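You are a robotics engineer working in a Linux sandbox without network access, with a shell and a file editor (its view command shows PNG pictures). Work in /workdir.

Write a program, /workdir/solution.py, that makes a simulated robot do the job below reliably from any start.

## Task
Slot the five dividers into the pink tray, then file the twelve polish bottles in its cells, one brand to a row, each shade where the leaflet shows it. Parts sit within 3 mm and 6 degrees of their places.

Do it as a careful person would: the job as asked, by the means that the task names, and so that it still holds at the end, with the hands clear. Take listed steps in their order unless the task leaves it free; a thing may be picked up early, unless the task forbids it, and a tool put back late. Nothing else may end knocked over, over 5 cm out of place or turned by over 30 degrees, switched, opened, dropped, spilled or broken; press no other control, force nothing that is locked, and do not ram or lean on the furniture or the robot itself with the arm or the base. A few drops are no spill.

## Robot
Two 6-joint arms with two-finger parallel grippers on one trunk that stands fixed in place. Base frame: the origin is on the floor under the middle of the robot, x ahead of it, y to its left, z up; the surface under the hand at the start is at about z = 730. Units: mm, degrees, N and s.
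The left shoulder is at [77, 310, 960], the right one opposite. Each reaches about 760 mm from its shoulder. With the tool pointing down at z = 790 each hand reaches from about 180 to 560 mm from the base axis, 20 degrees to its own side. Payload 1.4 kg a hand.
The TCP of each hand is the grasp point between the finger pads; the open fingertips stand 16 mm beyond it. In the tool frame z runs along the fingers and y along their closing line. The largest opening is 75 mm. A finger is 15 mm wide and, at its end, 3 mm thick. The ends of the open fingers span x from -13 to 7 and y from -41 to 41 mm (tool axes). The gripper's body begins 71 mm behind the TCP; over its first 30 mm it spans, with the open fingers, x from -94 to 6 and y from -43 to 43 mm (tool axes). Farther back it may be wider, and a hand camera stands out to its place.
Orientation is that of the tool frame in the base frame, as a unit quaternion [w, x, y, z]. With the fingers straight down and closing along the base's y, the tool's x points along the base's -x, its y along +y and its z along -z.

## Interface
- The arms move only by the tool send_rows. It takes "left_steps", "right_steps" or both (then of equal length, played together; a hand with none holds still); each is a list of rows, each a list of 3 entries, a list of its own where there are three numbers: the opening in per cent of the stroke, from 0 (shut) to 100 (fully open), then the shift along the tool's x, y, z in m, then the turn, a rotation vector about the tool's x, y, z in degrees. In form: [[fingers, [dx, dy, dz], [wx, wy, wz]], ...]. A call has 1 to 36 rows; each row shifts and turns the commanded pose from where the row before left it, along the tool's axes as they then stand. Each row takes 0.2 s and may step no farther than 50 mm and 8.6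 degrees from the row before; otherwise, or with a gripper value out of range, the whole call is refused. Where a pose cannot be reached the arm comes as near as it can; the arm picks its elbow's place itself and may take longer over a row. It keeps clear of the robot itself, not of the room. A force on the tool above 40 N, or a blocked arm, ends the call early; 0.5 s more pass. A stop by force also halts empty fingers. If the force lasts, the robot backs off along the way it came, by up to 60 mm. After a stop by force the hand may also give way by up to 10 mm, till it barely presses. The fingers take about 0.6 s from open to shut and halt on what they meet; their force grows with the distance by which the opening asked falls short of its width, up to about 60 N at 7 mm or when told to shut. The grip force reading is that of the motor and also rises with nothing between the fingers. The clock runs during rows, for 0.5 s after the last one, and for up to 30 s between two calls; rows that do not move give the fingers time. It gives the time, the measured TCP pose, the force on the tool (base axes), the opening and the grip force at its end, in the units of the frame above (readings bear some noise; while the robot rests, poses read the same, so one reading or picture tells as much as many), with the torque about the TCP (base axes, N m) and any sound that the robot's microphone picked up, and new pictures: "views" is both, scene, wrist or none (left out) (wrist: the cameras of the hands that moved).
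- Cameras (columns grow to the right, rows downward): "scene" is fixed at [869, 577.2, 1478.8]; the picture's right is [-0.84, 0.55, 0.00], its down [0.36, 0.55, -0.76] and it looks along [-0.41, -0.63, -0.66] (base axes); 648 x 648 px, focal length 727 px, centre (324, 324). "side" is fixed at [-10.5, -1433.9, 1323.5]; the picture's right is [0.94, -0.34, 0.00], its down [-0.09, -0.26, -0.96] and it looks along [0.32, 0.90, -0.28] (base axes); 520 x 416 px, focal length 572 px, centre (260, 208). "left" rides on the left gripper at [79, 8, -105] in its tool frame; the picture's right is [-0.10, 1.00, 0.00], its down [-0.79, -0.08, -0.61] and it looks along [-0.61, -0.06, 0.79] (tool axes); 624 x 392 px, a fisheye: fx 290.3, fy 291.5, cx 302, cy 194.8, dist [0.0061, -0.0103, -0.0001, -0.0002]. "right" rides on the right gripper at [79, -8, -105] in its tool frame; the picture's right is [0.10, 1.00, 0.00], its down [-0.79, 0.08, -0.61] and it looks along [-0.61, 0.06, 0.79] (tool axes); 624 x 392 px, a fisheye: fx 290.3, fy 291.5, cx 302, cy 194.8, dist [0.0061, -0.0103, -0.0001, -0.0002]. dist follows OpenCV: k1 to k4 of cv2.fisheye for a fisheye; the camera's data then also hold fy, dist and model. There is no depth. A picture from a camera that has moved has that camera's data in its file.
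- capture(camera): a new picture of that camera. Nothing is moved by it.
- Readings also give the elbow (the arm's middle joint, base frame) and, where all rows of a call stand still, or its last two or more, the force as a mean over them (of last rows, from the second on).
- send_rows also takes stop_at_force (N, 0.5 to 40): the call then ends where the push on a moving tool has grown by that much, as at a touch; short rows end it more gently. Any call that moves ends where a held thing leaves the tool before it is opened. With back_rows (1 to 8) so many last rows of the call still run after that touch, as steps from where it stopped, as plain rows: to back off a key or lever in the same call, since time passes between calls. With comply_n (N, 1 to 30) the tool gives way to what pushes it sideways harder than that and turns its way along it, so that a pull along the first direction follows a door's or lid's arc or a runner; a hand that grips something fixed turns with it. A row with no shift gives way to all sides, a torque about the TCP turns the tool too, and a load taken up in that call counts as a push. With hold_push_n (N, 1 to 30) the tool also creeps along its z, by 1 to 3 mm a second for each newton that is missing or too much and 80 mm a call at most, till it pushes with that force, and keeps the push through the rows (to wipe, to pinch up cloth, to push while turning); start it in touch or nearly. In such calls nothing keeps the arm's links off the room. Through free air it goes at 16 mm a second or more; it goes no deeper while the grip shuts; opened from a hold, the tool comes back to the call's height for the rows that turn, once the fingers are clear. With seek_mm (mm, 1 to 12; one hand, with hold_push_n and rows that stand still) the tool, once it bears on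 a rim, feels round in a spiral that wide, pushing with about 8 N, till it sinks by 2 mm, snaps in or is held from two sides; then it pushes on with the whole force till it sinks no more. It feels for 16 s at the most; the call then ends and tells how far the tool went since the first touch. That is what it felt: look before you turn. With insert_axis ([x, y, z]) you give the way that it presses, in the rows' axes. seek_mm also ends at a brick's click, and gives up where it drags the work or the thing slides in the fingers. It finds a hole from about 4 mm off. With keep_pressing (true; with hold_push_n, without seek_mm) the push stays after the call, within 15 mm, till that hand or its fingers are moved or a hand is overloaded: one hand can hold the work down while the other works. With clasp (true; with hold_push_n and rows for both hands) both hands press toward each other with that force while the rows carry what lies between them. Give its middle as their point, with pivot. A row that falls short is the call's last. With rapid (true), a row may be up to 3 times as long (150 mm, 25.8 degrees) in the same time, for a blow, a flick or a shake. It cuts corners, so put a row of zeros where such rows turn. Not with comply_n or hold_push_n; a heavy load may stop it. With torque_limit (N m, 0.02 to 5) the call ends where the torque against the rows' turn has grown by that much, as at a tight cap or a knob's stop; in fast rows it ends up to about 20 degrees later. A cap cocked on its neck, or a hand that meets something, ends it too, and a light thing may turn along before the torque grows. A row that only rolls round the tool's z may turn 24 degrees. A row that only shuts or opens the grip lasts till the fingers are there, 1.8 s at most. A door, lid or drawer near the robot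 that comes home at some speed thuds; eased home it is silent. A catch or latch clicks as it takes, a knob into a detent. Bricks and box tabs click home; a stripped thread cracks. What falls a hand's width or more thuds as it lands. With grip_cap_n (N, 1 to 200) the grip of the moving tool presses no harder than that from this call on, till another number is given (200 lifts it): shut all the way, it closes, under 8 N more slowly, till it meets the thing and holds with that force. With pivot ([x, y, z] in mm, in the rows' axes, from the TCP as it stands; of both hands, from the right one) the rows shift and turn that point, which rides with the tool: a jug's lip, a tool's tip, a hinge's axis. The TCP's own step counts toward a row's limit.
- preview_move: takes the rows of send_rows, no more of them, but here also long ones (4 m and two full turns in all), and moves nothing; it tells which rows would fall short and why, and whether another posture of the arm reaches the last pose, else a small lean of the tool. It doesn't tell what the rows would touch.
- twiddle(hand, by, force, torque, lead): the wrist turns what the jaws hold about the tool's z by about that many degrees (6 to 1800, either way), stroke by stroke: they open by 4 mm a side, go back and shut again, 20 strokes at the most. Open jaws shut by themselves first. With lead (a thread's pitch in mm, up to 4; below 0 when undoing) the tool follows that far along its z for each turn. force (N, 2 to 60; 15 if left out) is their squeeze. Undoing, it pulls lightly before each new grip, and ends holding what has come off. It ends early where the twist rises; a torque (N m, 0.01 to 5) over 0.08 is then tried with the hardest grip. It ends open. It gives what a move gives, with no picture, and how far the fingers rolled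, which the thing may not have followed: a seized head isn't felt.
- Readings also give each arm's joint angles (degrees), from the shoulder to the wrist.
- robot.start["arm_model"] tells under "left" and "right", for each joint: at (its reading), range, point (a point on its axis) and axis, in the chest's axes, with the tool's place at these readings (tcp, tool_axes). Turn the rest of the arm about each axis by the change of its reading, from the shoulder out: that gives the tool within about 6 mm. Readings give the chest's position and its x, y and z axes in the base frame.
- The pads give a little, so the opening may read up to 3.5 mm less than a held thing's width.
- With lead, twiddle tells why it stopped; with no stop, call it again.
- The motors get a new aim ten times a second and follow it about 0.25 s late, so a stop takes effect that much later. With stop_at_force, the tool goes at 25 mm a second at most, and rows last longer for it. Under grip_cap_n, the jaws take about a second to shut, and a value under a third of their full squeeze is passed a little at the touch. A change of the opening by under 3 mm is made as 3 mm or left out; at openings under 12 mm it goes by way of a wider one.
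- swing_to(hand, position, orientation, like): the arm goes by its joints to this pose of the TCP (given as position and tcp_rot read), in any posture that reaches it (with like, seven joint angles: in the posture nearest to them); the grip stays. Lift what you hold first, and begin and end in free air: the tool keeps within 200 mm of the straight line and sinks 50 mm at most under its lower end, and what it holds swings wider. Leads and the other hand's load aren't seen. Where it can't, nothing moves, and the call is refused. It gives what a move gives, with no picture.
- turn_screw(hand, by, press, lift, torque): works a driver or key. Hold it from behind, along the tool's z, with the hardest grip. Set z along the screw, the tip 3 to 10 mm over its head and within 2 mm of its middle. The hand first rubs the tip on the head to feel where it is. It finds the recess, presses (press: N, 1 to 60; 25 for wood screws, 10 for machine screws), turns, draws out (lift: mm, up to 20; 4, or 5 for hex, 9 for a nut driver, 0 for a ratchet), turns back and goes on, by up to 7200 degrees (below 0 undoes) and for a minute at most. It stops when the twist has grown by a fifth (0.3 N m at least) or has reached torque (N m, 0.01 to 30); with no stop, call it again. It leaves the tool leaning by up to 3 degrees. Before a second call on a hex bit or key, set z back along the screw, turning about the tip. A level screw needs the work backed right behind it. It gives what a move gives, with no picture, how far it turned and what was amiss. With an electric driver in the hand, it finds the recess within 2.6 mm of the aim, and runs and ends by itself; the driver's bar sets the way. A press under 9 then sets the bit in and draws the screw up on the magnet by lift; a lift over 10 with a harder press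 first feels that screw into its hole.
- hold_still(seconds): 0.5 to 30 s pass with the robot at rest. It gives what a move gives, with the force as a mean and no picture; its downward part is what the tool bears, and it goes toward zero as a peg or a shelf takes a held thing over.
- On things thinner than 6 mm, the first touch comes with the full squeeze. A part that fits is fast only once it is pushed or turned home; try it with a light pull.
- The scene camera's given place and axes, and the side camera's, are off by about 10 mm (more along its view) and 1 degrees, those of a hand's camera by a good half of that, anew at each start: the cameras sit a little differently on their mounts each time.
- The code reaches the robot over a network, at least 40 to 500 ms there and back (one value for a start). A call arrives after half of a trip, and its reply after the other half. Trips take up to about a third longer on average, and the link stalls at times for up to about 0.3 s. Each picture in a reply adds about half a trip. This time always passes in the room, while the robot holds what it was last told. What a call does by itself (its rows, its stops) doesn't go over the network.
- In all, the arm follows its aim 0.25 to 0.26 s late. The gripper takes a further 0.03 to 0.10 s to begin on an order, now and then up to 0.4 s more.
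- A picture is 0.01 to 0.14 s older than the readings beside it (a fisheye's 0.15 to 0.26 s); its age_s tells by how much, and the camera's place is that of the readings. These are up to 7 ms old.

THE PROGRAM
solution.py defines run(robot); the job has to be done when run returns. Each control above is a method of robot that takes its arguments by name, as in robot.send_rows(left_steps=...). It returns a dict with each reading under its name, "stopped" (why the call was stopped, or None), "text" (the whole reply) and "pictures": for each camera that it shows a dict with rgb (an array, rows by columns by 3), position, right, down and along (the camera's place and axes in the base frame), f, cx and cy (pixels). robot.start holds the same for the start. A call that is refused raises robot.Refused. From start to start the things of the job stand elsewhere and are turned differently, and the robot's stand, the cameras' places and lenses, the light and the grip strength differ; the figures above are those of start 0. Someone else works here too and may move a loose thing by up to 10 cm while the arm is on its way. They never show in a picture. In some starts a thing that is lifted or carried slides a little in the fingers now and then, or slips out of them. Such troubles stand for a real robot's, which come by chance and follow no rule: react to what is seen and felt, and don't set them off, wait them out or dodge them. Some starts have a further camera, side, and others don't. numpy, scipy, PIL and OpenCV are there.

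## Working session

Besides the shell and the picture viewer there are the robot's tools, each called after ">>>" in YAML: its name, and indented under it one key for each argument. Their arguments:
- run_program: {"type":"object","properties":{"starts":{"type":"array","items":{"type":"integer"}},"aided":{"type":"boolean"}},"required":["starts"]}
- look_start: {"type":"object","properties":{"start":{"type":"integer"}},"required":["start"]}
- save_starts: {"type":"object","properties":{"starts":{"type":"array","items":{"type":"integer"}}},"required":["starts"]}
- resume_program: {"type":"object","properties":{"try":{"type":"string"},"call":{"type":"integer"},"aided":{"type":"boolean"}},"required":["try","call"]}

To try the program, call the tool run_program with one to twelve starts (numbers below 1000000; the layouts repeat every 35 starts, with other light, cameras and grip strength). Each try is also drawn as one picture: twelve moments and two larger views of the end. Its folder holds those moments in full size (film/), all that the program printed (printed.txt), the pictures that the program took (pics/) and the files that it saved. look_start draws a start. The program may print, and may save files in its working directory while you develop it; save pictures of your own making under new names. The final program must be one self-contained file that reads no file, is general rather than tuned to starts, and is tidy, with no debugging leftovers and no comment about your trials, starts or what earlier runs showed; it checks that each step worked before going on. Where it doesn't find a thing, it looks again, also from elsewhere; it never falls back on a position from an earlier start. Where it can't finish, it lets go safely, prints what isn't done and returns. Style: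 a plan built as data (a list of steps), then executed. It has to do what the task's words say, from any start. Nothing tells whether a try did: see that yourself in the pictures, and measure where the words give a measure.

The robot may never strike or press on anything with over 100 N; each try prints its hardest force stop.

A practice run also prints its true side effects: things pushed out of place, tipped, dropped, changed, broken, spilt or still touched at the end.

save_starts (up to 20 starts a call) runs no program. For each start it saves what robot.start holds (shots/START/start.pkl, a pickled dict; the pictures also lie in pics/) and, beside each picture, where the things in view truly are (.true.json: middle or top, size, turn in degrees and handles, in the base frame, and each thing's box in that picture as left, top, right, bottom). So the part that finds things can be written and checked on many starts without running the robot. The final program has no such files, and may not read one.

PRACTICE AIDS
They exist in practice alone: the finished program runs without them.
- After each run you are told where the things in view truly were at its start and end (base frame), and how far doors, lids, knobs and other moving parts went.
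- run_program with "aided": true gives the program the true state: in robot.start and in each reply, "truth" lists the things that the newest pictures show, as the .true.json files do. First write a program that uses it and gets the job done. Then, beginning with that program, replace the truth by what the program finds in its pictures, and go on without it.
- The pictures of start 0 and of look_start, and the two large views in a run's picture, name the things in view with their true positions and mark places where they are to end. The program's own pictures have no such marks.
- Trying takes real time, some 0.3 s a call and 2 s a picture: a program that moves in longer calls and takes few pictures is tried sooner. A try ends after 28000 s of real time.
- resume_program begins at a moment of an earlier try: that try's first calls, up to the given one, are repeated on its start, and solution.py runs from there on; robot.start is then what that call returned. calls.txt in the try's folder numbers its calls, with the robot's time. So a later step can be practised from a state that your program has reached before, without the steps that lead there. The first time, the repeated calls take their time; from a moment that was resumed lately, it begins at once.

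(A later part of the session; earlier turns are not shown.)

```bash
cd /workdir && cat src/a_geometry.py src/b_view.py src/c_board.py src/d_hand.py
```

```text
import itertools
from dataclasses import dataclass, field

import cv2
import numpy as np
from scipy.linalg import block_diag
from scipy.spatial.transform import Rotation

# ---------------------------------------------------------------- geometry

X, Y, Z = np.eye(3)


def unit(v):
    v = np.asarray(v, float)
    return v / np.maximum(np.linalg.norm(v, axis=-1, keepdims=True), 1e-12)


def wrap(angle, period=360.0):
    return (angle + period / 2) % period - period / 2


def heading(angle):
    """Level unit vector(s) at an angle in degrees from the x axis."""
    a = np.radians(angle)
    return np.stack([np.cos(a), np.sin(a), np.zeros_like(a)], -1)


def bearing(v):
    return np.degrees(np.arctan2(v[..., 1], v[..., 0]))


def turn(axis, angle):
    """4x4 rotation(s) by degrees about coordinate axis 0, 1 or 2."""
    a = np.radians(np.asarray(angle, float))
    i, j = (axis + 1) % 3, (axis + 2) % 3
    T = np.zeros(a.shape + (4, 4))
    T[..., axis, axis] = T[..., 3, 3] = 1
    T[..., i, i] = T[..., j, j] = np.cos(a)
    T[..., j, i] = np.sin(a)
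    T[..., i, j] = -np.sin(a)
    return T


def shift(v):
    v = np.asarray(v, float)
    T = np.broadcast_to(np.eye(4), v.shape[:-1] + (4, 4)).copy()
    T[..., :3, 3] = v
    return T


def inverse(T):
    out = np.zeros_like(T)
    out[..., :3, :3] = np.swapaxes(T[..., :3, :3], -1, -2)
    out[..., :3, 3] = -np.einsum('...ji,...j->...i', T[..., :3, :3], T[..., :3, 3])
    out[..., 3, 3] = 1
    return out


def apply(T, points):
    """Points (m, 3) carried by one pose or by a stack of poses."""
    if T.ndim == 2:
        return points @ T[:3, :3].T + T[:3, 3]
    return points @ np.swapaxes(T[..., :3, :3], -1, -2) + T[..., None, :3, 3]


def cross_matrix(v):
    return np.cross(np.eye(3), np.asarray(v, float)[..., None, :])


def nudged(T, step):
    """T shifted (mm) and turned about its own origin (degrees), in the outer frame's axes."""
    step = np.asarray(step, float)
    angle = np.radians(np.linalg.norm(step[..., 3:], axis=-1))[..., None, None]
    K = cross_matrix(unit(step[..., 3:]))
    out = shift(T[..., :3, 3] + step[..., :3])
    out[..., :3, :3] = (np.eye(3) + np.sin(angle) * K + (1 - np.cos(angle)) * K @ K) @ T[..., :3, :3]
    return out


def lever(offset):
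    """Matrix that tells a step of a rigid body as the step of its point at this offset."""
    L = np.broadcast_to(np.eye(6), offset.shape[:-1] + (6, 6)).copy()
    L[..., :3, 3:] = -np.radians(cross_matrix(offset))
    return L


def difference(A, B):
    """The step for which nudged(B, step) is A."""
    R = A[:3, :3] @ B[:3, :3].T
    v = np.array([R[2, 1] - R[1, 2], R[0, 2] - R[2, 0], R[1, 0] - R[0, 1]]) / 2
    angle = np.arctan2(np.linalg.norm(v), (np.trace(R) - 1) / 2)
    w = unit(v) * angle if angle < 3 else cv2.Rodrigues(R)[0].ravel()
    return np.r_[A[:3, 3] - B[:3, 3], np.degrees(w)]


def frame(origin, x, y, z):
    T = shift(origin)
    u, _, vt = np.linalg.svd(np.stack([x, y, z], 1))
    T[:3, :3] = u @ vt
    return T


def flat_pose(x, y, z, yaw):
    return shift([x, y, z]) @ turn(2, yaw)


def grid(*axes):
    return np.stack(np.meshgrid(*axes, indexing='ij'), -1).reshape(-1, len(axes)).astype(float)


# -------------------------------------------------------------- kinematics

SIDES = {'left': -1, 'right': 1}
JOINT_LOW = np.array([-148.0, -88, 2, -88, 2, -118])
JOINT_HIGH = np.array([173.0, 118, 175, 88, 178, 118])
UPPER_ARM, FOREARM, WRIST_LINK = 264.0, np.array([245.0, 0, 60]), 74.0
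WRIST_TO_TOOL = shift([-44.0, 0, -166.3]) @ turn(1, 180)
STRAIGHT_ELBOW = np.degrees(np.arctan2(FOREARM[2], FOREARM[0]))


def shoulder(side):
    return np.array([60.0, -300.0 * side, 960.0])


def links(side, q):
    """Frames after each of the six joints and of the tool, for joint angles q (..., 6)."""
    q = np.moveaxis(np.asarray(q, float), -1, 0)
    moves = [shift(shoulder(side)) @ turn(2, side * q[0]),
             shift(20 * X) @ turn(1, q[1]),
             shift(UPPER_ARM * Z) @ turn(1, q[2] - 90),
             shift(FOREARM) @ turn(1, q[3] - 90),
             shift(-WRIST_LINK * Z) @ turn(0, -side * (q[4] - 90)),
             turn(2, -side * q[5]),
             WRIST_TO_TOOL]
    return list(itertools.accumulate(moves, np.matmul))


def forward(side, q):
    return links(side, q)[-1]


def jacobian(side, q):
    """The tool's step for one degree of each joint, (..., 6, 6)."""
    *frames, tool = links(side, q)
    axes = [sign * T[..., :3, axis] for T, axis, sign in zip(frames, (2, 1, 1, 1, 0, 2), (side, 1, 1, 1, -side, -side))]
    return np.stack([np.concatenate([np.radians(np.cross(axis, tool[..., :3, 3] - T[..., :3, 3])), axis], -1)
                     for T, axis in zip(frames, axes)], -1)


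def backward(side, T):
    """Elbow-up joint angles for tool pose(s) T; the elbow is straight where the arm is too short."""
    W = T @ inverse(WRIST_TO_TOOL)
    reach = W[..., :3, 3] - shoulder(side)
    swing = bearing(reach)
    R = turn(2, -swing) @ W
    pitch = np.degrees(np.arctan2(R[..., 0, 2], R[..., 2, 2]))
    lean = -np.degrees(np.arcsin(np.clip(R[..., 1, 2], -1, 1)))
    roll = bearing((turn(0, -lean) @ turn(1, -pitch) @ R)[..., :3, 0])
    r = np.hypot(reach[..., 0], reach[..., 1]) - 20 + WRIST_LINK * np.sin(np.radians(pitch))
    z = reach[..., 2] + WRIST_LINK * np.cos(np.radians(pitch))
    fore = np.linalg.norm(FOREARM)
    cosine = (r * r + z * z - UPPER_ARM ** 2 - fore ** 2) / (2 * UPPER_ARM * fore)
    bend = np.arccos(np.clip(cosine, -1, 1))
    lift = np.degrees(np.arctan2(r, z) - np.arctan2(fore * np.sin(bend), UPPER_ARM + fore * np.cos(bend)))
    elbow = np.degrees(bend) + STRAIGHT_ELBOW
    return np.stack([side * swing, lift, elbow, pitch + 180 - lift - elbow, 90 - side * lean, -side * roll], -1)


def hand_pose(point, azimuth, tilt=0.0, roll=0.0):
    """Tool pose with the camera behind the fingers as seen along the azimuth.

    The fingers lean forward by tilt; roll then turns the tool about them."""
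    return shift(point) @ turn(2, azimuth) @ turn(1, -np.asarray(tilt, float)) @ turn(2, roll) @ turn(1, 180)
# ------------------------------------------------------------------ views

CAMERA_AXES = ('right', 'down', 'along')


class View:
    """One picture with its lens and its camera's pose."""

    def __init__(self, picture):
        self.rgb = np.ascontiguousarray(picture['rgb'])
        self.pose = frame(picture['position'], *(picture[k] for k in CAMERA_AXES))
        self.focal = np.array([picture['f'], picture.get('fy', picture['f'])])
        self.centre = np.array([picture['cx'], picture['cy']])
        self.dist = picture['dist'] if picture.get('model') == 'fisheye' else None
        self.gain = np.ones(3, np.float32)
        self.clear = np.zeros(self.rgb.shape[:2], np.uint8)
        self.clear[2:-2, 2:-2] = 1
        if self.dist is not None:
            rows, columns = np.ogrid[:self.rgb.shape[0], :self.rgb.shape[1]]
            self.clear[np.hypot(columns - self.centre[0], rows - self.centre[1]) > 1.05 * self.focal[0]] = 0

    @property
    def eye(self):
        return self.pose[:3, 3]

    def project(self, points, pose=None):
        pose = self.pose if pose is None else pose
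        d = (points - pose[:3, 3]) @ pose[:3, :3]
        if self.dist is None:
            scale = 1 / np.maximum(d[..., 2], 1e-3)
        else:
            r = np.maximum(np.hypot(d[..., 0], d[..., 1]), 1e-9)
            angle = np.minimum(np.arctan2(r, d[..., 2]), 1.6)
            a2, k = angle * angle, self.dist
            scale = angle * (1 + a2 * (k[0] + a2 * (k[1] + a2 * (k[2] + a2 * k[3])))) / r
        return self.centre + self.focal * d[..., :2] * scale[..., None]

    def lookup(self, image, pixels, mode=cv2.INTER_LINEAR):
        """Values of an image of this view's size at pixels (..., 2); zero outside it."""
        flat = pixels.reshape(-1, 2).astype(np.float32)
        count = len(flat)
        padded = np.zeros((max(1, -(-count // 1024)) * 1024, 2), np.float32)
        padded[:count] = flat
        values = cv2.remap(image, padded.reshape(-1, 1024, 2), None, mode)
        return values.reshape((-1,) + image.shape[2:])[:count].reshape(pixels.shape[:-1] + image.shape[2:])

    def colours(self, pixels):
        return self.lookup(self.rgb, pixels).astype(np.float32) * self.gain

    def shows(self, pixels):
        return self.lookup(self.clear, pixels, cv2.INTER_NEAREST) > 0

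    def scale_at(self, point):
        """Pixels per millimetre at a point."""
        return self.focal[0] / np.linalg.norm(point - self.eye, axis=-1)


@dataclass
class Outline:
    """Points on a model's edges, the edges' directions, and the side on which the model lies."""
    points: np.ndarray
    along: np.ndarray
    inward: np.ndarray
    kinds: np.ndarray

    @staticmethod
    def line(a, b, inward, kind, spacing=4.0, trim=2.0):
        a, b = np.asarray(a, float), np.asarray(b, float)
        length = np.linalg.norm(b - a)
        at = np.linspace(trim, length - trim, max(2, int(length / spacing)))[:, None]
        along = np.tile((b - a) / length, (len(at), 1))
        return Outline(a + at * along, along, np.tile(np.asarray(inward, float), (len(at), 1)), np.full(len(at), kind))

    @staticmethod
    def join(parts):
        return Outline(*(np.concatenate([getattr(p, k) for p in parts]) for k in ('points', 'along', 'inward', 'kinds')))

    def placed(self, T):
        return Outline(apply(T, self.points), self.along @ T[:3, :3].T, self.inward @ T[:3, :3].T, self.kinds)

    def only(self, keep):
        return Outline(self.points[keep], self.along[keep], self.inward[keep], self.kinds[keep])


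class Profiles:
    """Colours on short lines across an outline, at half-pixel steps from outside to inside."""
    PAD = 8

    def __init__(self, view, outline, reach):
        self.pixels = view.project(outline.points)
        tangent = unit(view.project(outline.points + 0.1 * outline.along) - self.pixels)
        self.normals = np.stack([-tangent[:, 1], tangent[:, 0]], 1)
        inward = view.project(outline.points + 0.1 * outline.inward) - self.pixels
        self.normals *= np.where((inward * self.normals).sum(1) < 0, -1, 1)[:, None]
        steps = int(np.ceil(2 * reach)) + self.PAD
        offsets = np.arange(-steps, steps + 1) / 2
        self.lines = self.pixels[:, None] + offsets[None, :, None] * self.normals[:, None]
        self.colours = view.colours(self.lines)
        self.offsets = offsets[self.PAD:-self.PAD]
        shown = view.shows(self.lines)
        self.shown = self.at(shown, -4) & self.at(shown, 4)

    def at(self, values, half_pixels):
        """Values along the lines, taken that much farther inside than each candidate offset."""
        return values[:, self.PAD + half_pixels:values.shape[1] - self.PAD + half_pixels]

    def rise(self, values, half_pixels=2):
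        return self.at(values, half_pixels) - self.at(values, -half_pixels)

    def best(self, score, least):
        """Which lines hold an edge, and the pixel at which each has it."""
        score = score * self.shown
        peak = score.argmax(1)
        top = score.max(1, keepdims=True)
        near = np.abs(np.arange(score.shape[1]) - peak[:, None]) <= 5
        weight = np.maximum(score - 0.6 * top, 0) * near
        offset = (weight * self.offsets).sum(1) / np.maximum(weight.sum(1), 1e-9)
        found = (top[:, 0] > least) & (peak > 0) & (peak < score.shape[1] - 1)
        return found, self.pixels + offset[:, None] * self.normals


def solve(residuals, x, prior, softness, noise=1.0, rounds=4):
    """Robust Gauss-Newton fit of x, which a prior (an information matrix) draws toward zero.

    Returns x, its information matrix and the residuals that are left."""
    x = np.array(x, float)
    for _ in range(rounds):
        r = residuals(x)
        J = np.stack([(residuals(x + step) - r) / 0.01 for step in 0.01 * np.eye(len(x))], 1)
        weight = 1 / (1 + (r / softness) ** 2) / noise ** 2
        information = J.T @ (J * weight[:, None]) + prior
        x -= np.linalg.solve(information, J.T @ (weight * r) + prior @ x)
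    return x, information, residuals(x)


def loose(*deviations):
    """Information matrix of independent values with these standard deviations."""
    return np.diag(1 / np.square(np.hstack(deviations).astype(float)))
# ---------------------------------------------------------- board and tray

MAT_TOP, BOARD_TOP = 730.0, 736.0
BOARD_HALF = np.array([160.0, 290.0])
TRAY_HALF, TRAY_HEIGHT, TRAY_WALL, TRAY_FLOOR = np.array([62.9, 83.4]), 29.0, 2.5, 4.0
CORNERS = np.array([[-1, -1], [1, -1], [1, 1], [-1, 1]])
FACES = np.array([[0, -1, 0], [1, 0, 0], [0, 1, 0], [-1, 0, 0]])


@dataclass
class Match:
    """How many of a model's edge points were found in a picture, of how many that are in view."""
    found: int
    expected: int

    @property
    def share(self):
        return self.found / (self.expected + 10)


def tints(colours):
    """Logarithms of red and of blue over green."""
    log = np.log(colours.astype(np.float32) + 6)
    return log[..., 0] - log[..., 1], log[..., 2] - log[..., 1]


def is_pink(colours):
    red, blue = tints(colours)
    return (red > 0.5) & (blue > 0.12) & (red > blue)


def is_wood(colours):
    red, blue = tints(colours)
    return (red > -0.02) & (red < 0.42) & (blue < -0.08) & (blue > -0.75) & (colours[..., 0] > 70)


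def is_mat(colours):
    red, blue = tints(colours)
    return (red < -0.12) & (red > -0.6) & (np.abs(blue) < 0.2) & (colours[..., 1] > 45)


def corner(half, k, z):
    return np.r_[CORNERS[k % 4] * half, z]


def facing(half, eye):
    return [FACES[k] @ (eye - corner(half, k, 0)) > 0 for k in range(4)]


def board_outline(board, eye):
    faces = facing(BOARD_HALF, apply(inverse(board), eye))
    heights = [(MAT_TOP - BOARD_TOP) / 2 if seen else 0 for seen in faces]
    return Outline.join([Outline.line(corner(BOARD_HALF, k, z), corner(BOARD_HALF, k + 1, z), -FACES[k], 'board', 6)
                         for k, z in enumerate(heights)]).placed(board)


def tray_outline(tray, eye):
    """The tray's edges that can be seen from the eye, in the tray's frame."""
    faces = facing(TRAY_HALF, apply(inverse(tray), eye))
    inner = TRAY_HALF - TRAY_WALL
    lines = []
    for k, out in enumerate(FACES):
        if faces[k]:
            edges = [(TRAY_HALF, 0, Z, 'tray'), (TRAY_HALF, TRAY_HEIGHT, -out, 'rim')]
        else:
            edges = [(TRAY_HALF, TRAY_HEIGHT, -out, 'tray'), (inner, TRAY_HEIGHT, out, 'rim')]
        lines += [Outline.line(corner(half, k, z), corner(half, k + 1, z), inward, kind, 3, 4)
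                  for half, z, inward, kind in edges]
        if faces[k] != faces[k - 1]:
            inward = -FACES[k - 1] if faces[k] else -out
            lines.append(Outline.line(corner(TRAY_HALF, k, 0), corner(TRAY_HALF, k, TRAY_HEIGHT), inward, 'tray', 3, 3))
    return Outline.join(lines)


def match_board_edges(view, outline, reach):
    """For board and tray edges: which are found in the picture, at which pixels, and their normals."""
    lines = Profiles(view, outline, reach)
    c = lines.colours
    pink, wood, mat = is_pink(c), is_wood(c), is_mat(c)
    scores = {'board': lines.rise(c[..., 0] - 0.76 * c[..., 1]) * lines.at(wood, 5) * lines.at(mat, -5),
              'tray': lines.rise(0.4 * c[..., 0] - c[..., 1]) * lines.at(pink, 5) * lines.at(wood | mat, -5),
              'rim': lines.rise(c[..., 0]) * lines.at(pink, 0) * lines.at(pink, -4) * (reach < 4)}
    score = sum(s * (outline.kinds == kind)[:, None] for kind, s in scores.items())
    found, pixels = lines.best(score, 10)
    return found, pixels[found], lines.normals[found]


def slid(pose, step):
    """A pose moved over the table by x, y and yaw."""
    return nudged(pose, np.r_[step[:2], 0, 0, 0, step[2]])


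def fit_view(view, board, tray, prior, reaches):
    """Fit the camera's pose and the tray's place to the edges of board and tray.

    Returns their nine changes, the information on these, and for board and tray how many
    edge points match and how many are in view."""
    guess, x = view.pose, np.zeros(9)
    for reach in reaches:
        view.pose, placed = nudged(guess, x[:6]), slid(tray, x[6:])
        fixed, moving = board_outline(board, view.eye), tray_outline(placed, view.eye)
        outline = Outline.join([fixed, moving.placed(placed)])
        found, pixels, normals = match_board_edges(view, outline, reach)
        fixed, moving = fixed.points[found[:len(fixed.points)]], moving.points[found[len(fixed.points):]]

        def residuals(x):
            points = np.vstack([fixed, apply(slid(tray, x[6:]), moving)])
            return ((view.project(points, nudged(guess, x[:6])) - pixels) * normals).sum(1)

        x, information, left = solve(residuals, x, prior, max(0.4, reach / 6), noise=max(0.7, reach / 4), rounds=3)
    shown = view.shows(view.project(outline.points))
    view.pose = guess
    matching = outline.kinds[found][np.abs(left) < 1]
    return x, information - prior, {kind: Match((matching == kind).sum(), (outline.kinds[shown] == kind).sum())
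                                    for kind in ('board', 'tray')}
# -------------------------------------------------------------------- hand

STROKE = 75.0
FINGER_OUTER = np.array([[6, 2.75, 16], [6.4, 7.3, -11.4], [7.6, 13.3, -29], [7.8, 19.7, -45]])
FINGER_INNER = np.array([[-5.5, 0, 16], [-25.1, 0.4, -7], [-45.8, 1.9, -30]])


def on_finger(points, finger, width):
    """Points given from a finger's pad outward, in the tool frame."""
    return np.asarray(points, float) * [1, finger, 1] + finger * width / 2 * Y


def finger_outline(width):
    lines = []
    for finger in (-1, 1):
        for edge, inward in ((FINGER_OUTER, -finger * Y), (FINGER_INNER, finger * Y)):
            points = on_finger(edge, finger, width)
            lines += [Outline.line(a, b, inward, 'finger', 2, 1.5) for a, b in zip(points, points[1:])]
        lines.append(Outline.line(*on_finger([[6, 0, 16], FINGER_OUTER[0]], finger, width), -Z, 'finger', 1, 1.3))
    return Outline.join(lines)


def fit_mount(views, nominal):
    """The camera's pose in the tool frame, from the edges of the open fingers in its pictures."""
    outline, x = finger_outline(STROKE), np.zeros(6)
    for reach in (24, 16, 10, 6, 3, 2):
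        matches = []
        for view in views:
            view.pose = nominal @ nudged(np.eye(4), x)
            lines = Profiles(view, outline, reach)
            light = lines.colours.max(-1)
            found, pixels = lines.best(-lines.rise(light) * (lines.at(light, 6) < 80) * (lines.at(light, -6) > 90), 25)
            matches.append((view, outline.points[found], pixels[found], lines.normals[found]))

        def residuals(x):
            mount = nominal @ nudged(np.eye(4), x)
            return np.concatenate([((view.project(points, mount) - pixels) * normals).sum(1)
                                   for view, points, pixels, normals in matches])

        x = solve(residuals, x, loose(4, 4, 8, 0.4, 0.4, 0.4), max(0.4, reach / 6))[0]
    return nominal @ nudged(np.eye(4), x)


def hide_hand(view, tool, width):
    """Mark the part of a wrist picture that the fingers and the gripper's body cover."""
    pieces = [grid([-94, 10], np.linspace(-46, 46, 5), [-52, -100])]
    for finger in (-1, 1):
        tip = [[6, 0, 16], [-6, 0, 16], [6, 3, 16], [6.5, 7.5, -11], [6.5, 0, -11], [-29, 0, -11]]
        root = tip[3:] + [[8, 20, -45], [8, 25, -56], [8, 25, -72], [-30, 25, -72], [8, 0, -72], [-90, 0, -55]]
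        pieces += [on_finger(tip, finger, width), on_finger(root, finger, width)]
    covered = np.zeros_like(view.clear)
    for piece in pieces:
        cv2.fillConvexPoly(covered, cv2.convexHull(view.project(apply(tool, piece)).round().astype(np.int32)), 1)
    view.clear[cv2.dilate(covered, np.ones((3, 3), np.uint8)) > 0] = 0


def finger_balls():
    """Balls (x, y, z, radius) that fill a finger, from its pad outward."""
    balls = []
    for z in (14, 8, 1, -7, -16, -26, -37, -48):
        radius = max(2.0, np.interp(-z, -FINGER_OUTER[:, 2], FINGER_OUTER[:, 1]) / 2)
        front, back = 6.5 - radius, np.interp(-z, [-16, 30, 55], [-6, -50, -94]) + 1.4 * radius
        balls += [[x, radius, z, radius] for x in np.linspace(front, back, int((front - back) / max(8, 2 * radius)) + 2)]
    return np.array(balls + [[x, 12, -62, 13] for x in (-5, -25)])


FINGER_BALLS = finger_balls()
BODY_BALLS = np.array([[x, y, -70, 16] for x in np.linspace(-80, -6, 5) for y in (-29, -10, 10, 29)]
                      + [[-44, 0, z, 31] for z in (-100, -130)]
                      + [[x, 0, -118, 11] for x in (0, 20, 40, 60)], float)
LINK_BALLS = {2: np.array([[x, 0, 60, 38] for x in np.linspace(45, 245, 5)]),
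              4: np.array([[x, 0, 0, 35] for x in (0, 32, 64)], float)}


def carried(T, balls):
    """Balls (..., m, 4) moved by a stack of poses."""
    centres = apply(T, balls[..., :3])
    return np.concatenate([centres, np.broadcast_to(balls[..., 3:], centres.shape[:-1] + (1,))], -1)


def hand_balls(side, width):
    """Balls that fill the hand, in the tool frame, for one opening or for each of several."""
    shut = np.vstack([FINGER_BALLS, FINGER_BALLS * [1, -1, 1, 1], BODY_BALLS, [[85, -9 * side, -113, 20]]])
    finger = np.repeat([1, -1, 0], [len(FINGER_BALLS), len(FINGER_BALLS), len(BODY_BALLS) + 1])
    return shut + np.multiply.outer(width, np.outer(finger, [0, 0.5, 0, 0]))
```

```bash
cd /workdir && cat src/f_table.py src/g_solids.py src/h_things.py src/i_divider.py src/k_leaflet.py x_dbg.py build.py
```

```text
# ------------------------------------------------------ looking at the table

TABLE_MIDDLE = shift([450, 0, BOARD_TOP])
WOOD_COLOUR, MAT_COLOUR = np.array([200.0, 174, 132]), np.array([100.0, 132, 128])


def find_rectangle(view, votes, around, span, half):
    """Pose of the rectangle, near a pose and at its height, whose pixels have more votes than its surroundings."""
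    cell, band = 4.0, 20.0
    steps = np.arange(-span, span + 1, cell)
    points = grid(steps, steps, [0])
    sizes = [tuple(2 * np.round((half[::-1] + margin) / cell).astype(int) + 1) for margin in (0, band)]
    inner, outer = (np.prod(size) for size in sizes)
    votes = np.float32(votes * view.clear)
    best = (-np.inf, around)
    for yaw in np.arange(-30, 31, 3):
        plane = around @ turn(2, yaw)
        flat = view.lookup(votes, view.project(apply(plane, points))).reshape(len(steps), -1)
        within, widened = (cv2.boxFilter(flat, -1, size, normalize=False, borderType=cv2.BORDER_CONSTANT) for size in sizes)
        score = (within / inner - (widened - within) / (outer - inner)).ravel()
        if score.max() > best[0]:
            best = (score.max(), plane @ shift(points[score.argmax()]))
    return best[1]


def box_distance(points, pose, half):
    """Signed distance from a box, or in the plane from a rectangle where half has two entries."""
    over = np.abs((points - pose[:3, 3]) @ pose[:3, :len(half)]) - half
    return np.linalg.norm(np.maximum(over, 0), axis=-1) + np.minimum(over.max(-1), 0)


class Table:
    """Where the board and the tray are. Every picture is placed by their edges."""
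    TRAY_DOUBT = loose(3, 3, 1.5)

    def __init__(self, robot):
        self.robot = robot
        self.board = self.tray = None

    def capture(self, camera):
        return View(self.robot.capture(camera=camera)['pictures'][camera])

    def footing(self, points):
        """Height of what lies under points: the tray's floor, the board or the mat."""
        return (np.where(box_distance(points, self.board, BOARD_HALF) < 0, BOARD_TOP, MAT_TOP)
                + TRAY_FLOOR * self.in_tray(points))

    def in_tray(self, points):
        return box_distance(points, self.tray, TRAY_HALF) < 0

    def locate(self, view):
        """Search a picture for the board and the tray; tells whether the board was found."""
        red = tints(view.rgb)[0]
        self.board = find_rectangle(view, np.clip(red - np.median(red), -0.25, 0.15), TABLE_MIDDLE, 600, BOARD_HALF)
        self.tray = self.board
        self.balance(view)
        self.board = self.find_board(view)
        self.tray = self.find_tray(view)
        self.place(view, view.pose, np.diag([20.0, 20, 10, 2, 2, 2]) ** 2, self.tray)
        return view.match['board'].share > 0.6

    def find_board(self, view):
        colours = view.rgb * view.gain
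        return find_rectangle(view, 1.0 * is_wood(colours) - is_mat(colours), self.board, 440, BOARD_HALF)

    def find_tray(self, view):
        rise = shift(TRAY_HEIGHT / 2 * Z)
        return find_rectangle(view, is_pink(view.rgb * view.gain), self.board @ rise, 320, TRAY_HALF + 3) @ inverse(rise)

    def balance(self, view):
        """Set a picture's gains so that board and mat have their usual colours."""
        points = apply(self.board, grid(np.arange(-190, 191, 10), np.arange(-320, 321, 10), [0]))
        outside = box_distance(points, self.board, BOARD_HALF)
        pixels = view.project(points)
        usable = view.shows(pixels) & (box_distance(points, self.tray, TRAY_HALF) > 30)
        colours = view.lookup(view.rgb, pixels)
        red = tints(colours)[0]
        wood = usable & (outside < -10)
        if wood.sum() < 20:
            return
        mat = usable & (outside > 10) & (red < np.median(red[wood]) - 0.25)
        gains, weights = [], []
        for part, usual in ((wood, WOOD_COLOUR), (mat, MAT_COLOUR)):
            if part.sum() >= 20:
                middle = np.median(colours[part], 0)
                gains.append(np.log(usual / (middle + 1)))
                weights.append(min(part.sum(), 200) * np.where(middle < 240, 1, 0.1))
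        view.gain = np.float32(np.exp(np.average(gains, 0, weights)))

    def place(self, view, guess, doubt, tray=None):
        """Set a view's pose, starting from a guess, and the tray's where the view shows it well."""
        tray, tray_doubt = (self.tray, self.TRAY_DOUBT) if tray is None else (tray, self.TRAY_DOUBT / 9)
        spread = np.sqrt(np.diag(doubt))
        widest = np.clip(4 * spread[:3].max() + 15 * spread[3:].max(), 16, 40)
        view.pose = guess
        x, gained, view.match = fit_view(view, self.board, tray, block_diag(np.linalg.inv(doubt), tray_doubt),
                                         np.r_[np.geomspace(widest, 2, 7), 2])
        view.pose = nudged(guess, x[:6])
        shared = gained[:6, 6:]
        view.information = gained[:6, :6] - shared @ np.linalg.solve(gained[6:, 6:] + tray_doubt, shared.T)
        view.has_tray = view.match['tray'].found > 40 and view.match['tray'].share > 0.45
        if view.has_tray:
            self.tray = slid(tray, x[6:])

    def place_by_hand(self, view, arm, q):
        """Place a picture that an arm took at these joint angles, and teach the arm where its hand was."""
        tool = arm.pose_at(q)
        guess = view.pose = tool @ arm.mount
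        hide_hand(view, tool, arm.width)
        self.balance(view)
        to_eye = lever(view.eye - tool[:3, 3])
        doubt = to_eye @ (4 * arm.errors.doubt(q) + np.diag([1, 1, 1, 0.2, 0.2, 0.2]) ** 2) @ to_eye.T
        if not arm.errors.records:
            guess = self.board @ inverse(self.find_board(view)) @ guess
            doubt = np.diag([20.0, 20, 15, 3, 3, 3]) ** 2
        self.place(view, guess, doubt)
        self.balance(view)
        if not view.has_tray and view.match['board'].share > 0.4:
            self.place(view, guess, doubt, self.find_tray(view))
        view.tool = view.pose @ inverse(arm.mount)
        view.placed = view.match['board'].share > (0.2 if view.has_tray else 0.45)
        if view.placed:
            noise = np.linalg.inv(to_eye.T @ view.information @ to_eye + 1e-4 * np.eye(6))
            arm.errors.learn(q, difference(view.tool, forward(arm.side, q)), 2 * noise + np.diag([0.25] * 3 + [0.05] * 3) ** 2)
        return view

    def look(self, arm):
        view = self.place_by_hand(self.capture(arm.name), arm, arm.link)
        arm.trim = view.tool @ inverse(arm.pose_at(arm.link))
        return view
# ------------------------------------------------------------------ solids


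@dataclass
class Solid:
    """A box whose upright edges are rounded; with the full radius it is a cylinder."""
    pose: np.ndarray
    half: np.ndarray
    radius: float = 0.0

    @staticmethod
    def upright(half, bottom, top, radius=0.0, at=(0, 0)):
        return Solid(shift([*at, (bottom + top) / 2]), np.array([*half, (top - bottom) / 2]), radius)

    def placed(self, T):
        return Solid(T @ self.pose, self.half, self.radius)

    def distance(self, points):
        over = np.abs((points - self.pose[:3, 3]) @ self.pose[:3, :3]) - self.half
        a, b, high = over[..., 0] + self.radius, over[..., 1] + self.radius, over[..., 2]
        wide = np.hypot(np.maximum(a, 0), np.maximum(b, 0)) + np.minimum(np.maximum(a, b), 0) - self.radius
        return np.hypot(np.maximum(wide, 0), np.maximum(high, 0)) + np.minimum(np.maximum(wide, high), 0)

    def balls(self):
        """Balls along the box's long directions that nearly fill it."""
        radius = max(self.half.min(), 4.0)
        spans = np.maximum(self.half - 0.75 * radius, 0) * (self.half > 1.2 * radius)
        centres = grid(*(np.linspace(-s, s, int(np.ceil(s / radius)) + 1) for s in spans))
        return carried(self.pose, np.c_[centres, np.full(len(centres), radius)])


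def clearance(balls, solids, enough=60.0):
    """For each set of balls (n, m, 4), its least distance from the solids."""
    least = np.full(balls.shape[0], enough)
    low, high = (balls[..., :3] - balls[..., 3:]).min((0, 1)), (balls[..., :3] + balls[..., 3:]).max((0, 1))
    for solid in solids:
        centre, span = solid.pose[:3, 3], np.abs(solid.pose[:3, :3]) @ solid.half + enough
        if np.all((centre + span > low) & (centre - span < high)):
            least = np.minimum(least, (solid.distance(balls[..., :3]) - balls[..., 3]).min(1))
    return least


def block(low, high):
    low, high = np.array([low, high], float)
    return Solid(shift((low + high) / 2), (high - low) / 2)


STAND = [block([-100, -490, 790], [163, 490, 858]), Solid.upright((45, 45), 850, 1500, 45, (-35, 0)),
         *(Solid.upright((48, 48), 850, 1050, 48, shoulder(side)[:2]) for side in (-1, 1))]
# ------------------------------------------------------------------ things


def is_upright(pose):
    return pose[2, 2] > np.cos(np.radians(20))


@dataclass
class Grips:
    """Ways to hold a thing: the tool's poses in its frame as the fingers shut and once they hold it."""
    taking: np.ndarray
    holding: np.ndarray
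    width: np.ndarray
    cost: np.ndarray
    PLAY = 13.0

    @property
    def opening(self):
        return self.width + self.PLAY

    def __getitem__(self, which):
        return Grips(self.taking[which], self.holding[which], self.width[which], self.cost[which])


def pinch(points, azimuth, tilt, beyond):
    """Tool poses whose fingertips pass points by so many millimetres."""
    return hand_pose(points, azimuth, tilt) @ shift(np.multiply.outer(beyond - 16, Z))


@dataclass(eq=False)
class Thing:
    """A divider or a bottle. Its frame has its origin under its middle and z up through it."""
    name: str
    shape: object
    pose: np.ndarray = None
    place: np.ndarray = None
    views: list = field(default_factory=list)
    examined: bool = False

    @property
    def middle(self):
        return apply(self.pose, self.shape.middle)

    @property
    def solids(self):
        return [solid.placed(self.pose) for solid in self.shape.solids]


def closest(views, point, count=6):
    """The views that show a point largest."""
    return sorted((view for view in views if view.shows(view.project(point))), key=lambda view: -view.scale_at(point))[:count]


def refine(shape, pose, views, deviations, reaches, about=None):
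    """Fit a shape's pose to its edges in the views, searching so many millimetres wide in turn.

    The deviations tell how far it may be off, along and about the axes of a frame (its own, if none is given).
    Returns the pose and how well it matches."""
    about = pose if about is None else about
    if not views:
        return pose, Match(0, 0)
    within, x = inverse(about) @ pose, np.zeros(6)

    def moved(x):
        return about @ nudged(np.eye(4), x) @ within

    for reach in reaches:
        guess = moved(x)
        matches = [(view, *shape.match_edges(view, guess, reach * view.scale_at(guess[:3, 3]))) for view in views]

        def residuals(x):
            trial = moved(x)
            return np.concatenate([((view.project(apply(trial, points)) - pixels) * normals).sum(1)
                                   for view, points, pixels, normals, _ in matches])

        x, _, left = solve(residuals, x, loose(deviations), max(0.5, reach / 3), noise=max(1.0, reach / 2), rounds=2)
    return moved(x), Match((np.abs(left) < 1.2).sum(), sum(match[-1] for match in matches))
# ---------------------------------------------------------------- dividers

PITCH = 41.0


class Divider:
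    """A white plate that stands on its edge, its length along its x."""
    HEIGHT, THICKNESS, NOTCH = 26.0, 2.0, 6.0
    turns, descent, aim = (0, 180), (46, 28, -2), 1.2

    def __init__(self, length, notches=()):
        self.length = length
        self.solids = [Solid.upright((length / 2, self.THICKNESS / 2), 0, self.HEIGHT)]
        self.ends = grid([-length / 2, length / 2], [0], [0])
        self.feet = [Solid.upright((6, 9), 0, 10, 0, (side * (length / 2 - 15), 0)) for side in (-1, 1)]
        self.middle = self.HEIGHT / 2 * Z
        ends = np.sort(np.r_[-length / 2, length / 2, [x + side * self.NOTCH / 2 for x in notches for side in (-1, 1)]])
        top = ends[:, None] * X + self.HEIGHT * Z
        self.outline = Outline.join([Outline.line(a, b, Y, 'ridge', 2.5) for a, b in zip(top[::2], top[1::2])]
                                    + [Outline.line(p - 0.4 * Y, p + 0.4 * Y, (-1) ** k * X, 'end', 0.25, 0.1)
                                       for k, p in enumerate(top)])

    def grips(self, pose):
        """Pinches on the top edge from which the hand's camera sees the near end; a hand short of room leans aside."""
        from_end, azimuth, tilt, lean = grid([58, 46, 34, 22], [0, 180], np.arange(-20, 51, 5), [0, -3, 3, -6, 6]).T
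        pads = (from_end - self.length / 2)[:, None] * heading(azimuth) + (self.HEIGHT - 7) * Z
        holding = pinch(pads, azimuth, tilt, 7)
        return Grips(shift(pads) @ turn(0, lean) @ shift(-pads) @ holding, holding, np.full(len(pads), self.THICKNESS),
                     (58 - from_end) / 8 + np.abs(tilt - 5) / 15 + np.abs(lean) / 1.5)

    def fit(self, pose, views, table):
        level = flat_pose(*pose[:2, 3], table.footing(pose[:3, 3]), bearing(pose[:3, 0]))
        return refine(self, level, views, (6, 6, 0.05, 0.02, 0.02, 6), (5, 3, 2, 1))

    def fit_held(self, pose, view):
        return refine(self, pose, [view], (3, 1.5, 0.05, 0.02, 0.02, 1), (4, 2, 1))

    def match_edges(self, view, pose, reach):
        lines = Profiles(view, self.outline.placed(pose), max(reach, 2))
        white = lines.colours.min(-1)
        nearest = max(view.scale_at(point) for point in apply(pose, self.outline.points[::8]))
        half = int(np.clip(round(0.9 * self.THICKNESS * nearest), 2, 6))
        rising = lines.at(white, 2 - half) - lines.at(white, -2 - half)
        falling = lines.at(white, half - 2) - lines.at(white, half + 2)
        ridge = np.sqrt(np.maximum(rising, 0) * np.maximum(falling, 0))
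        pale = lines.at(white > 0.75 * lines.colours.max(-1), 0)
        score = np.where((self.outline.kinds == 'ridge')[:, None], ridge * pale, lines.rise(white))
        found, pixels = lines.best(score, 12)
        return self.outline.points[found], pixels[found], lines.normals[found], view.shows(lines.pixels).sum()


LONG, SHORT = Divider(160.0, (-PITCH, 0, PITCH)), Divider(119.0)


def find_dividers(views, table, shapes):
    """Poses of standing dividers of these shapes, from the white ridges that the views agree on."""
    steps = np.arange(-330.0, 331)
    plane = table.board @ shift(Divider.HEIGHT * Z)
    points = grid(steps, steps, [0])
    total, weight = np.zeros((2, len(steps), len(steps)), np.float32)
    for view in views:
        ridges = cv2.morphologyEx((view.rgb * view.gain).min(-1), cv2.MORPH_TOPHAT, np.ones((7, 7), np.uint8))
        pixels = view.project(apply(plane, points)).reshape(len(steps), -1, 2)
        total += view.shows(pixels) * np.minimum(view.lookup(ridges, pixels), 50)
        weight += view.shows(pixels)
    free = (box_distance(points, np.eye(4), BOARD_HALF) < -3) & ~table.in_tray(apply(plane, points))
    evidence = total / (weight + 0.3) * free.reshape(weight.shape)
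    found = []
    for shape in shapes:
        best, length = (15, None), int(shape.length)
        for yaw in np.arange(0, 180, 2.0):
            rotation = cv2.getRotationMatrix2D((330, 330), -yaw, 1)
            turned = cv2.blur(cv2.warpAffine(evidence, rotation, evidence.shape), (2, 1))
            on, longer = (cv2.blur(turned, (1, n)) for n in (length, length + 30))
            beyond = (longer * (length + 30) - on * length) / 30
            score = on - beyond / 2 - np.maximum(np.roll(on, 7, 1), np.roll(on, -7, 1))
            if score.max() > best[0]:
                best = (score.max(), plane @ turn(2, yaw) @ shift(points[score.argmax()] - shape.HEIGHT * Z))
        found.append(best[1])
        if best[1] is not None:
            evidence.ravel()[box_distance(apply(plane, points), best[1], np.array([length / 2, 0])) < 6] = 0
    return found
# ----------------------------------------------------------------- leaflet


class Leaflet:
    """The sheet on its easel. Its frame lies in the sheet, at the middle of its foot, with x up the page."""
    LEAN, HALF_WIDTH, HEIGHT = 60.0, 210.0, 297.0
    PLAN, PLAN_HALF, PLAN_PITCH = np.array([64.1, -151.6, 0]), np.array([34.4, 45.6]), 22.2
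    FOOT = turn(1, -LEAN) @ shift(6.5 * X)
    solids = [block([0, -HALF_WIDTH, -8], [HEIGHT, HALF_WIDTH, 0]),
              block([25, -HALF_WIDTH, 0], [170, HALF_WIDTH, 35]).placed(inverse(FOOT))]

    def __init__(self):
        foot = [np.array([0, side * self.HALF_WIDTH, 0]) for side in (-1, 1)]
        self.outline = Outline.join(
            [Outline.line(*foot, X, 'sheet', 6), *(Outline.line(p, p + 60 * X, -unit(p), 'sheet') for p in foot)]
            + [Outline.line(*(self.PLAN + corner(self.PLAN_HALF, j, 0) for j in (k, k + 1)), FACES[k], 'plan', 3) for k in range(4)])

    def match_edges(self, view, pose, reach):
        lines = Profiles(view, self.outline.placed(pose), max(reach, 2))
        paper = (lines.colours.min(-1) > 0.72 * lines.colours.max(-1)) & (lines.colours[..., 0] > 0.93 * lines.colours[..., 1])
        contrast = np.where((self.outline.kinds == 'plan')[:, None], lines.colours[..., 1], lines.colours[..., 0])
        found, pixels = lines.best(lines.rise(contrast) * lines.at(paper, 5) * ~lines.at(paper, -4), 20)
        return self.outline.points[found], pixels[found], lines.normals[found], view.shows(lines.pixels).sum()

    def find(self, views, board):
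        """The sheet's pose, from its two rows of four pink pictures, or None."""
        up, across = np.array([50, 65, 80, 100, 125, 170, 185, 200]), np.arange(-420, 421, 6.0)
        points, along = grid(up, across, [0]), np.arange(-204, 205, 6.0)
        pictures = (np.abs(wrap(along - 50, 100.5)) < 40) & (np.abs(up - 125) > 30)[:, None]
        pattern = np.float32(pictures - pictures.mean())
        votes = []
        for view in views:
            red, blue = tints(view.rgb * view.gain)
            votes.append(np.float32(((red > 0.22) & (blue > 0.03)) - 0.4) * view.clear)
        best = (0, None)
        for x, yaw in grid(np.arange(180, 340, 7), np.arange(-21, 22, 3)):
            plane = board @ flat_pose(x, 0, MAT_TOP - BOARD_TOP, yaw) @ self.FOOT
            flat = sum(view.lookup(vote, view.project(apply(plane, points))) for view, vote in zip(views, votes))
            score = cv2.matchTemplate(flat.reshape(len(up), -1), pattern, cv2.TM_CCORR)[0]
            if score.max() > best[0]:
                best = (score.max(), plane @ shift((across[score.argmax()] - along[0]) * Y))
        if best[1] is None:
            return None
        pose, match = refine(self, best[1], views, (10, 10, 1, 0.2, 0.7, 3), (12, 8, 5, 3, 2), best[1] @ inverse(self.FOOT))
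        return pose if match.share > 0.3 else None

    def read(self, views, pose):
        """The shades' names by rows from the back and from left to right, or None where they aren't plain."""
        cells = self.PLAN + grid([1, 0, -1], [1.5, 0.5, -0.5, -1.5], [0]) * self.PLAN_PITCH
        spots = cells[:, None] + grid([-1.5, 0, 1.5], [-1.5, 0, 1.5], [0])
        margin = self.PLAN + grid([-42, 46], np.linspace(-40, 40, 9), [0])
        costs = []
        for view in views:
            own, match = refine(self, pose, [view], (2, 2, 0.5, 0.1, 0.1, 0.3), (3, 2))
            pixels, around = view.project(apply(own, spots.reshape(-1, 3))), view.project(apply(own, margin))
            if match.found > 40 and view.shows(around).mean() > 0.5 and view.scale_at(apply(pose, self.PLAN)) > 0.55:
                paper = np.median(view.colours(around)[view.shows(around)], 0)
                looks = perceived(np.median(view.colours(pixels).reshape(len(cells), -1, 3), 1) * 235 / paper)
                cost = np.array([np.linalg.norm(looks - bottle.printed, axis=1) for bottle in BOTTLES.values()]).T
                costs.append(np.where(view.shows(pixels).reshape(len(cells), -1).all(1)[:, None], np.minimum(cost, 30), 30))
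        if not costs:
            return None
        cost = np.mean(costs, 0) / 2 + np.min(costs, 0) / 2
        rows = [[name for name, bottle in BOTTLES.items() if bottle.brand is brand] for brand in (SILVER, BLACK, GOLD)]
        column = {name: k for k, name in enumerate(BOTTLES)}

        def row_cost(row, names):
            return sum(cost[4 * row + k, column[name]] for k, name in enumerate(names))

        orders = [[min(itertools.permutations(names), key=lambda order: row_cost(row, order)) for row, names in enumerate(brands)]
                  for brands in itertools.permutations(rows)]
        best = min(orders, key=lambda order: sum(row_cost(*row) for row in enumerate(order)))
        return best if max(row_cost(*row) for row in enumerate(best)) < 4 * 22 else None


LEAFLET = Leaflet()
import sys;sys.path.insert(0,'/workdir')
import pickle as _p,time as _t
from rec import Rec
np.set_printoptions(precision=1,suppress=True,linewidth=220)
_R=[]
def debug(robot):
    _R[:]=[Rec(robot),open('log.txt','w')];return _R[0]
def log(*a):
    if _R: print(_R[0].n,*a,file=_R[1],flush=True)
def finish(w):
    _p.dump(dict(board=w.table.board,tray=w.table.tray,things={t.name:(t.pose,t.place) for t in w.scene.things}),open('end.pkl','wb'))
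import glob,sys
src='\n\n'.join(open(f).read() for f in sorted(glob.glob('/workdir/src/*.py')))
dbg=src+'\n\n'+open('/workdir/x_dbg.py').read()
open('/workdir/lib.py','w').write(dbg)
if sys.argv[1:]==['final']: out=''.join(l for l in src.splitlines(True) if '#DBG' not in l)
else: out=dbg+('\n\n'+open(sys.argv[1]).read() if sys.argv[1:] else '')
open('/workdir/solution.py','w').write(out)
```

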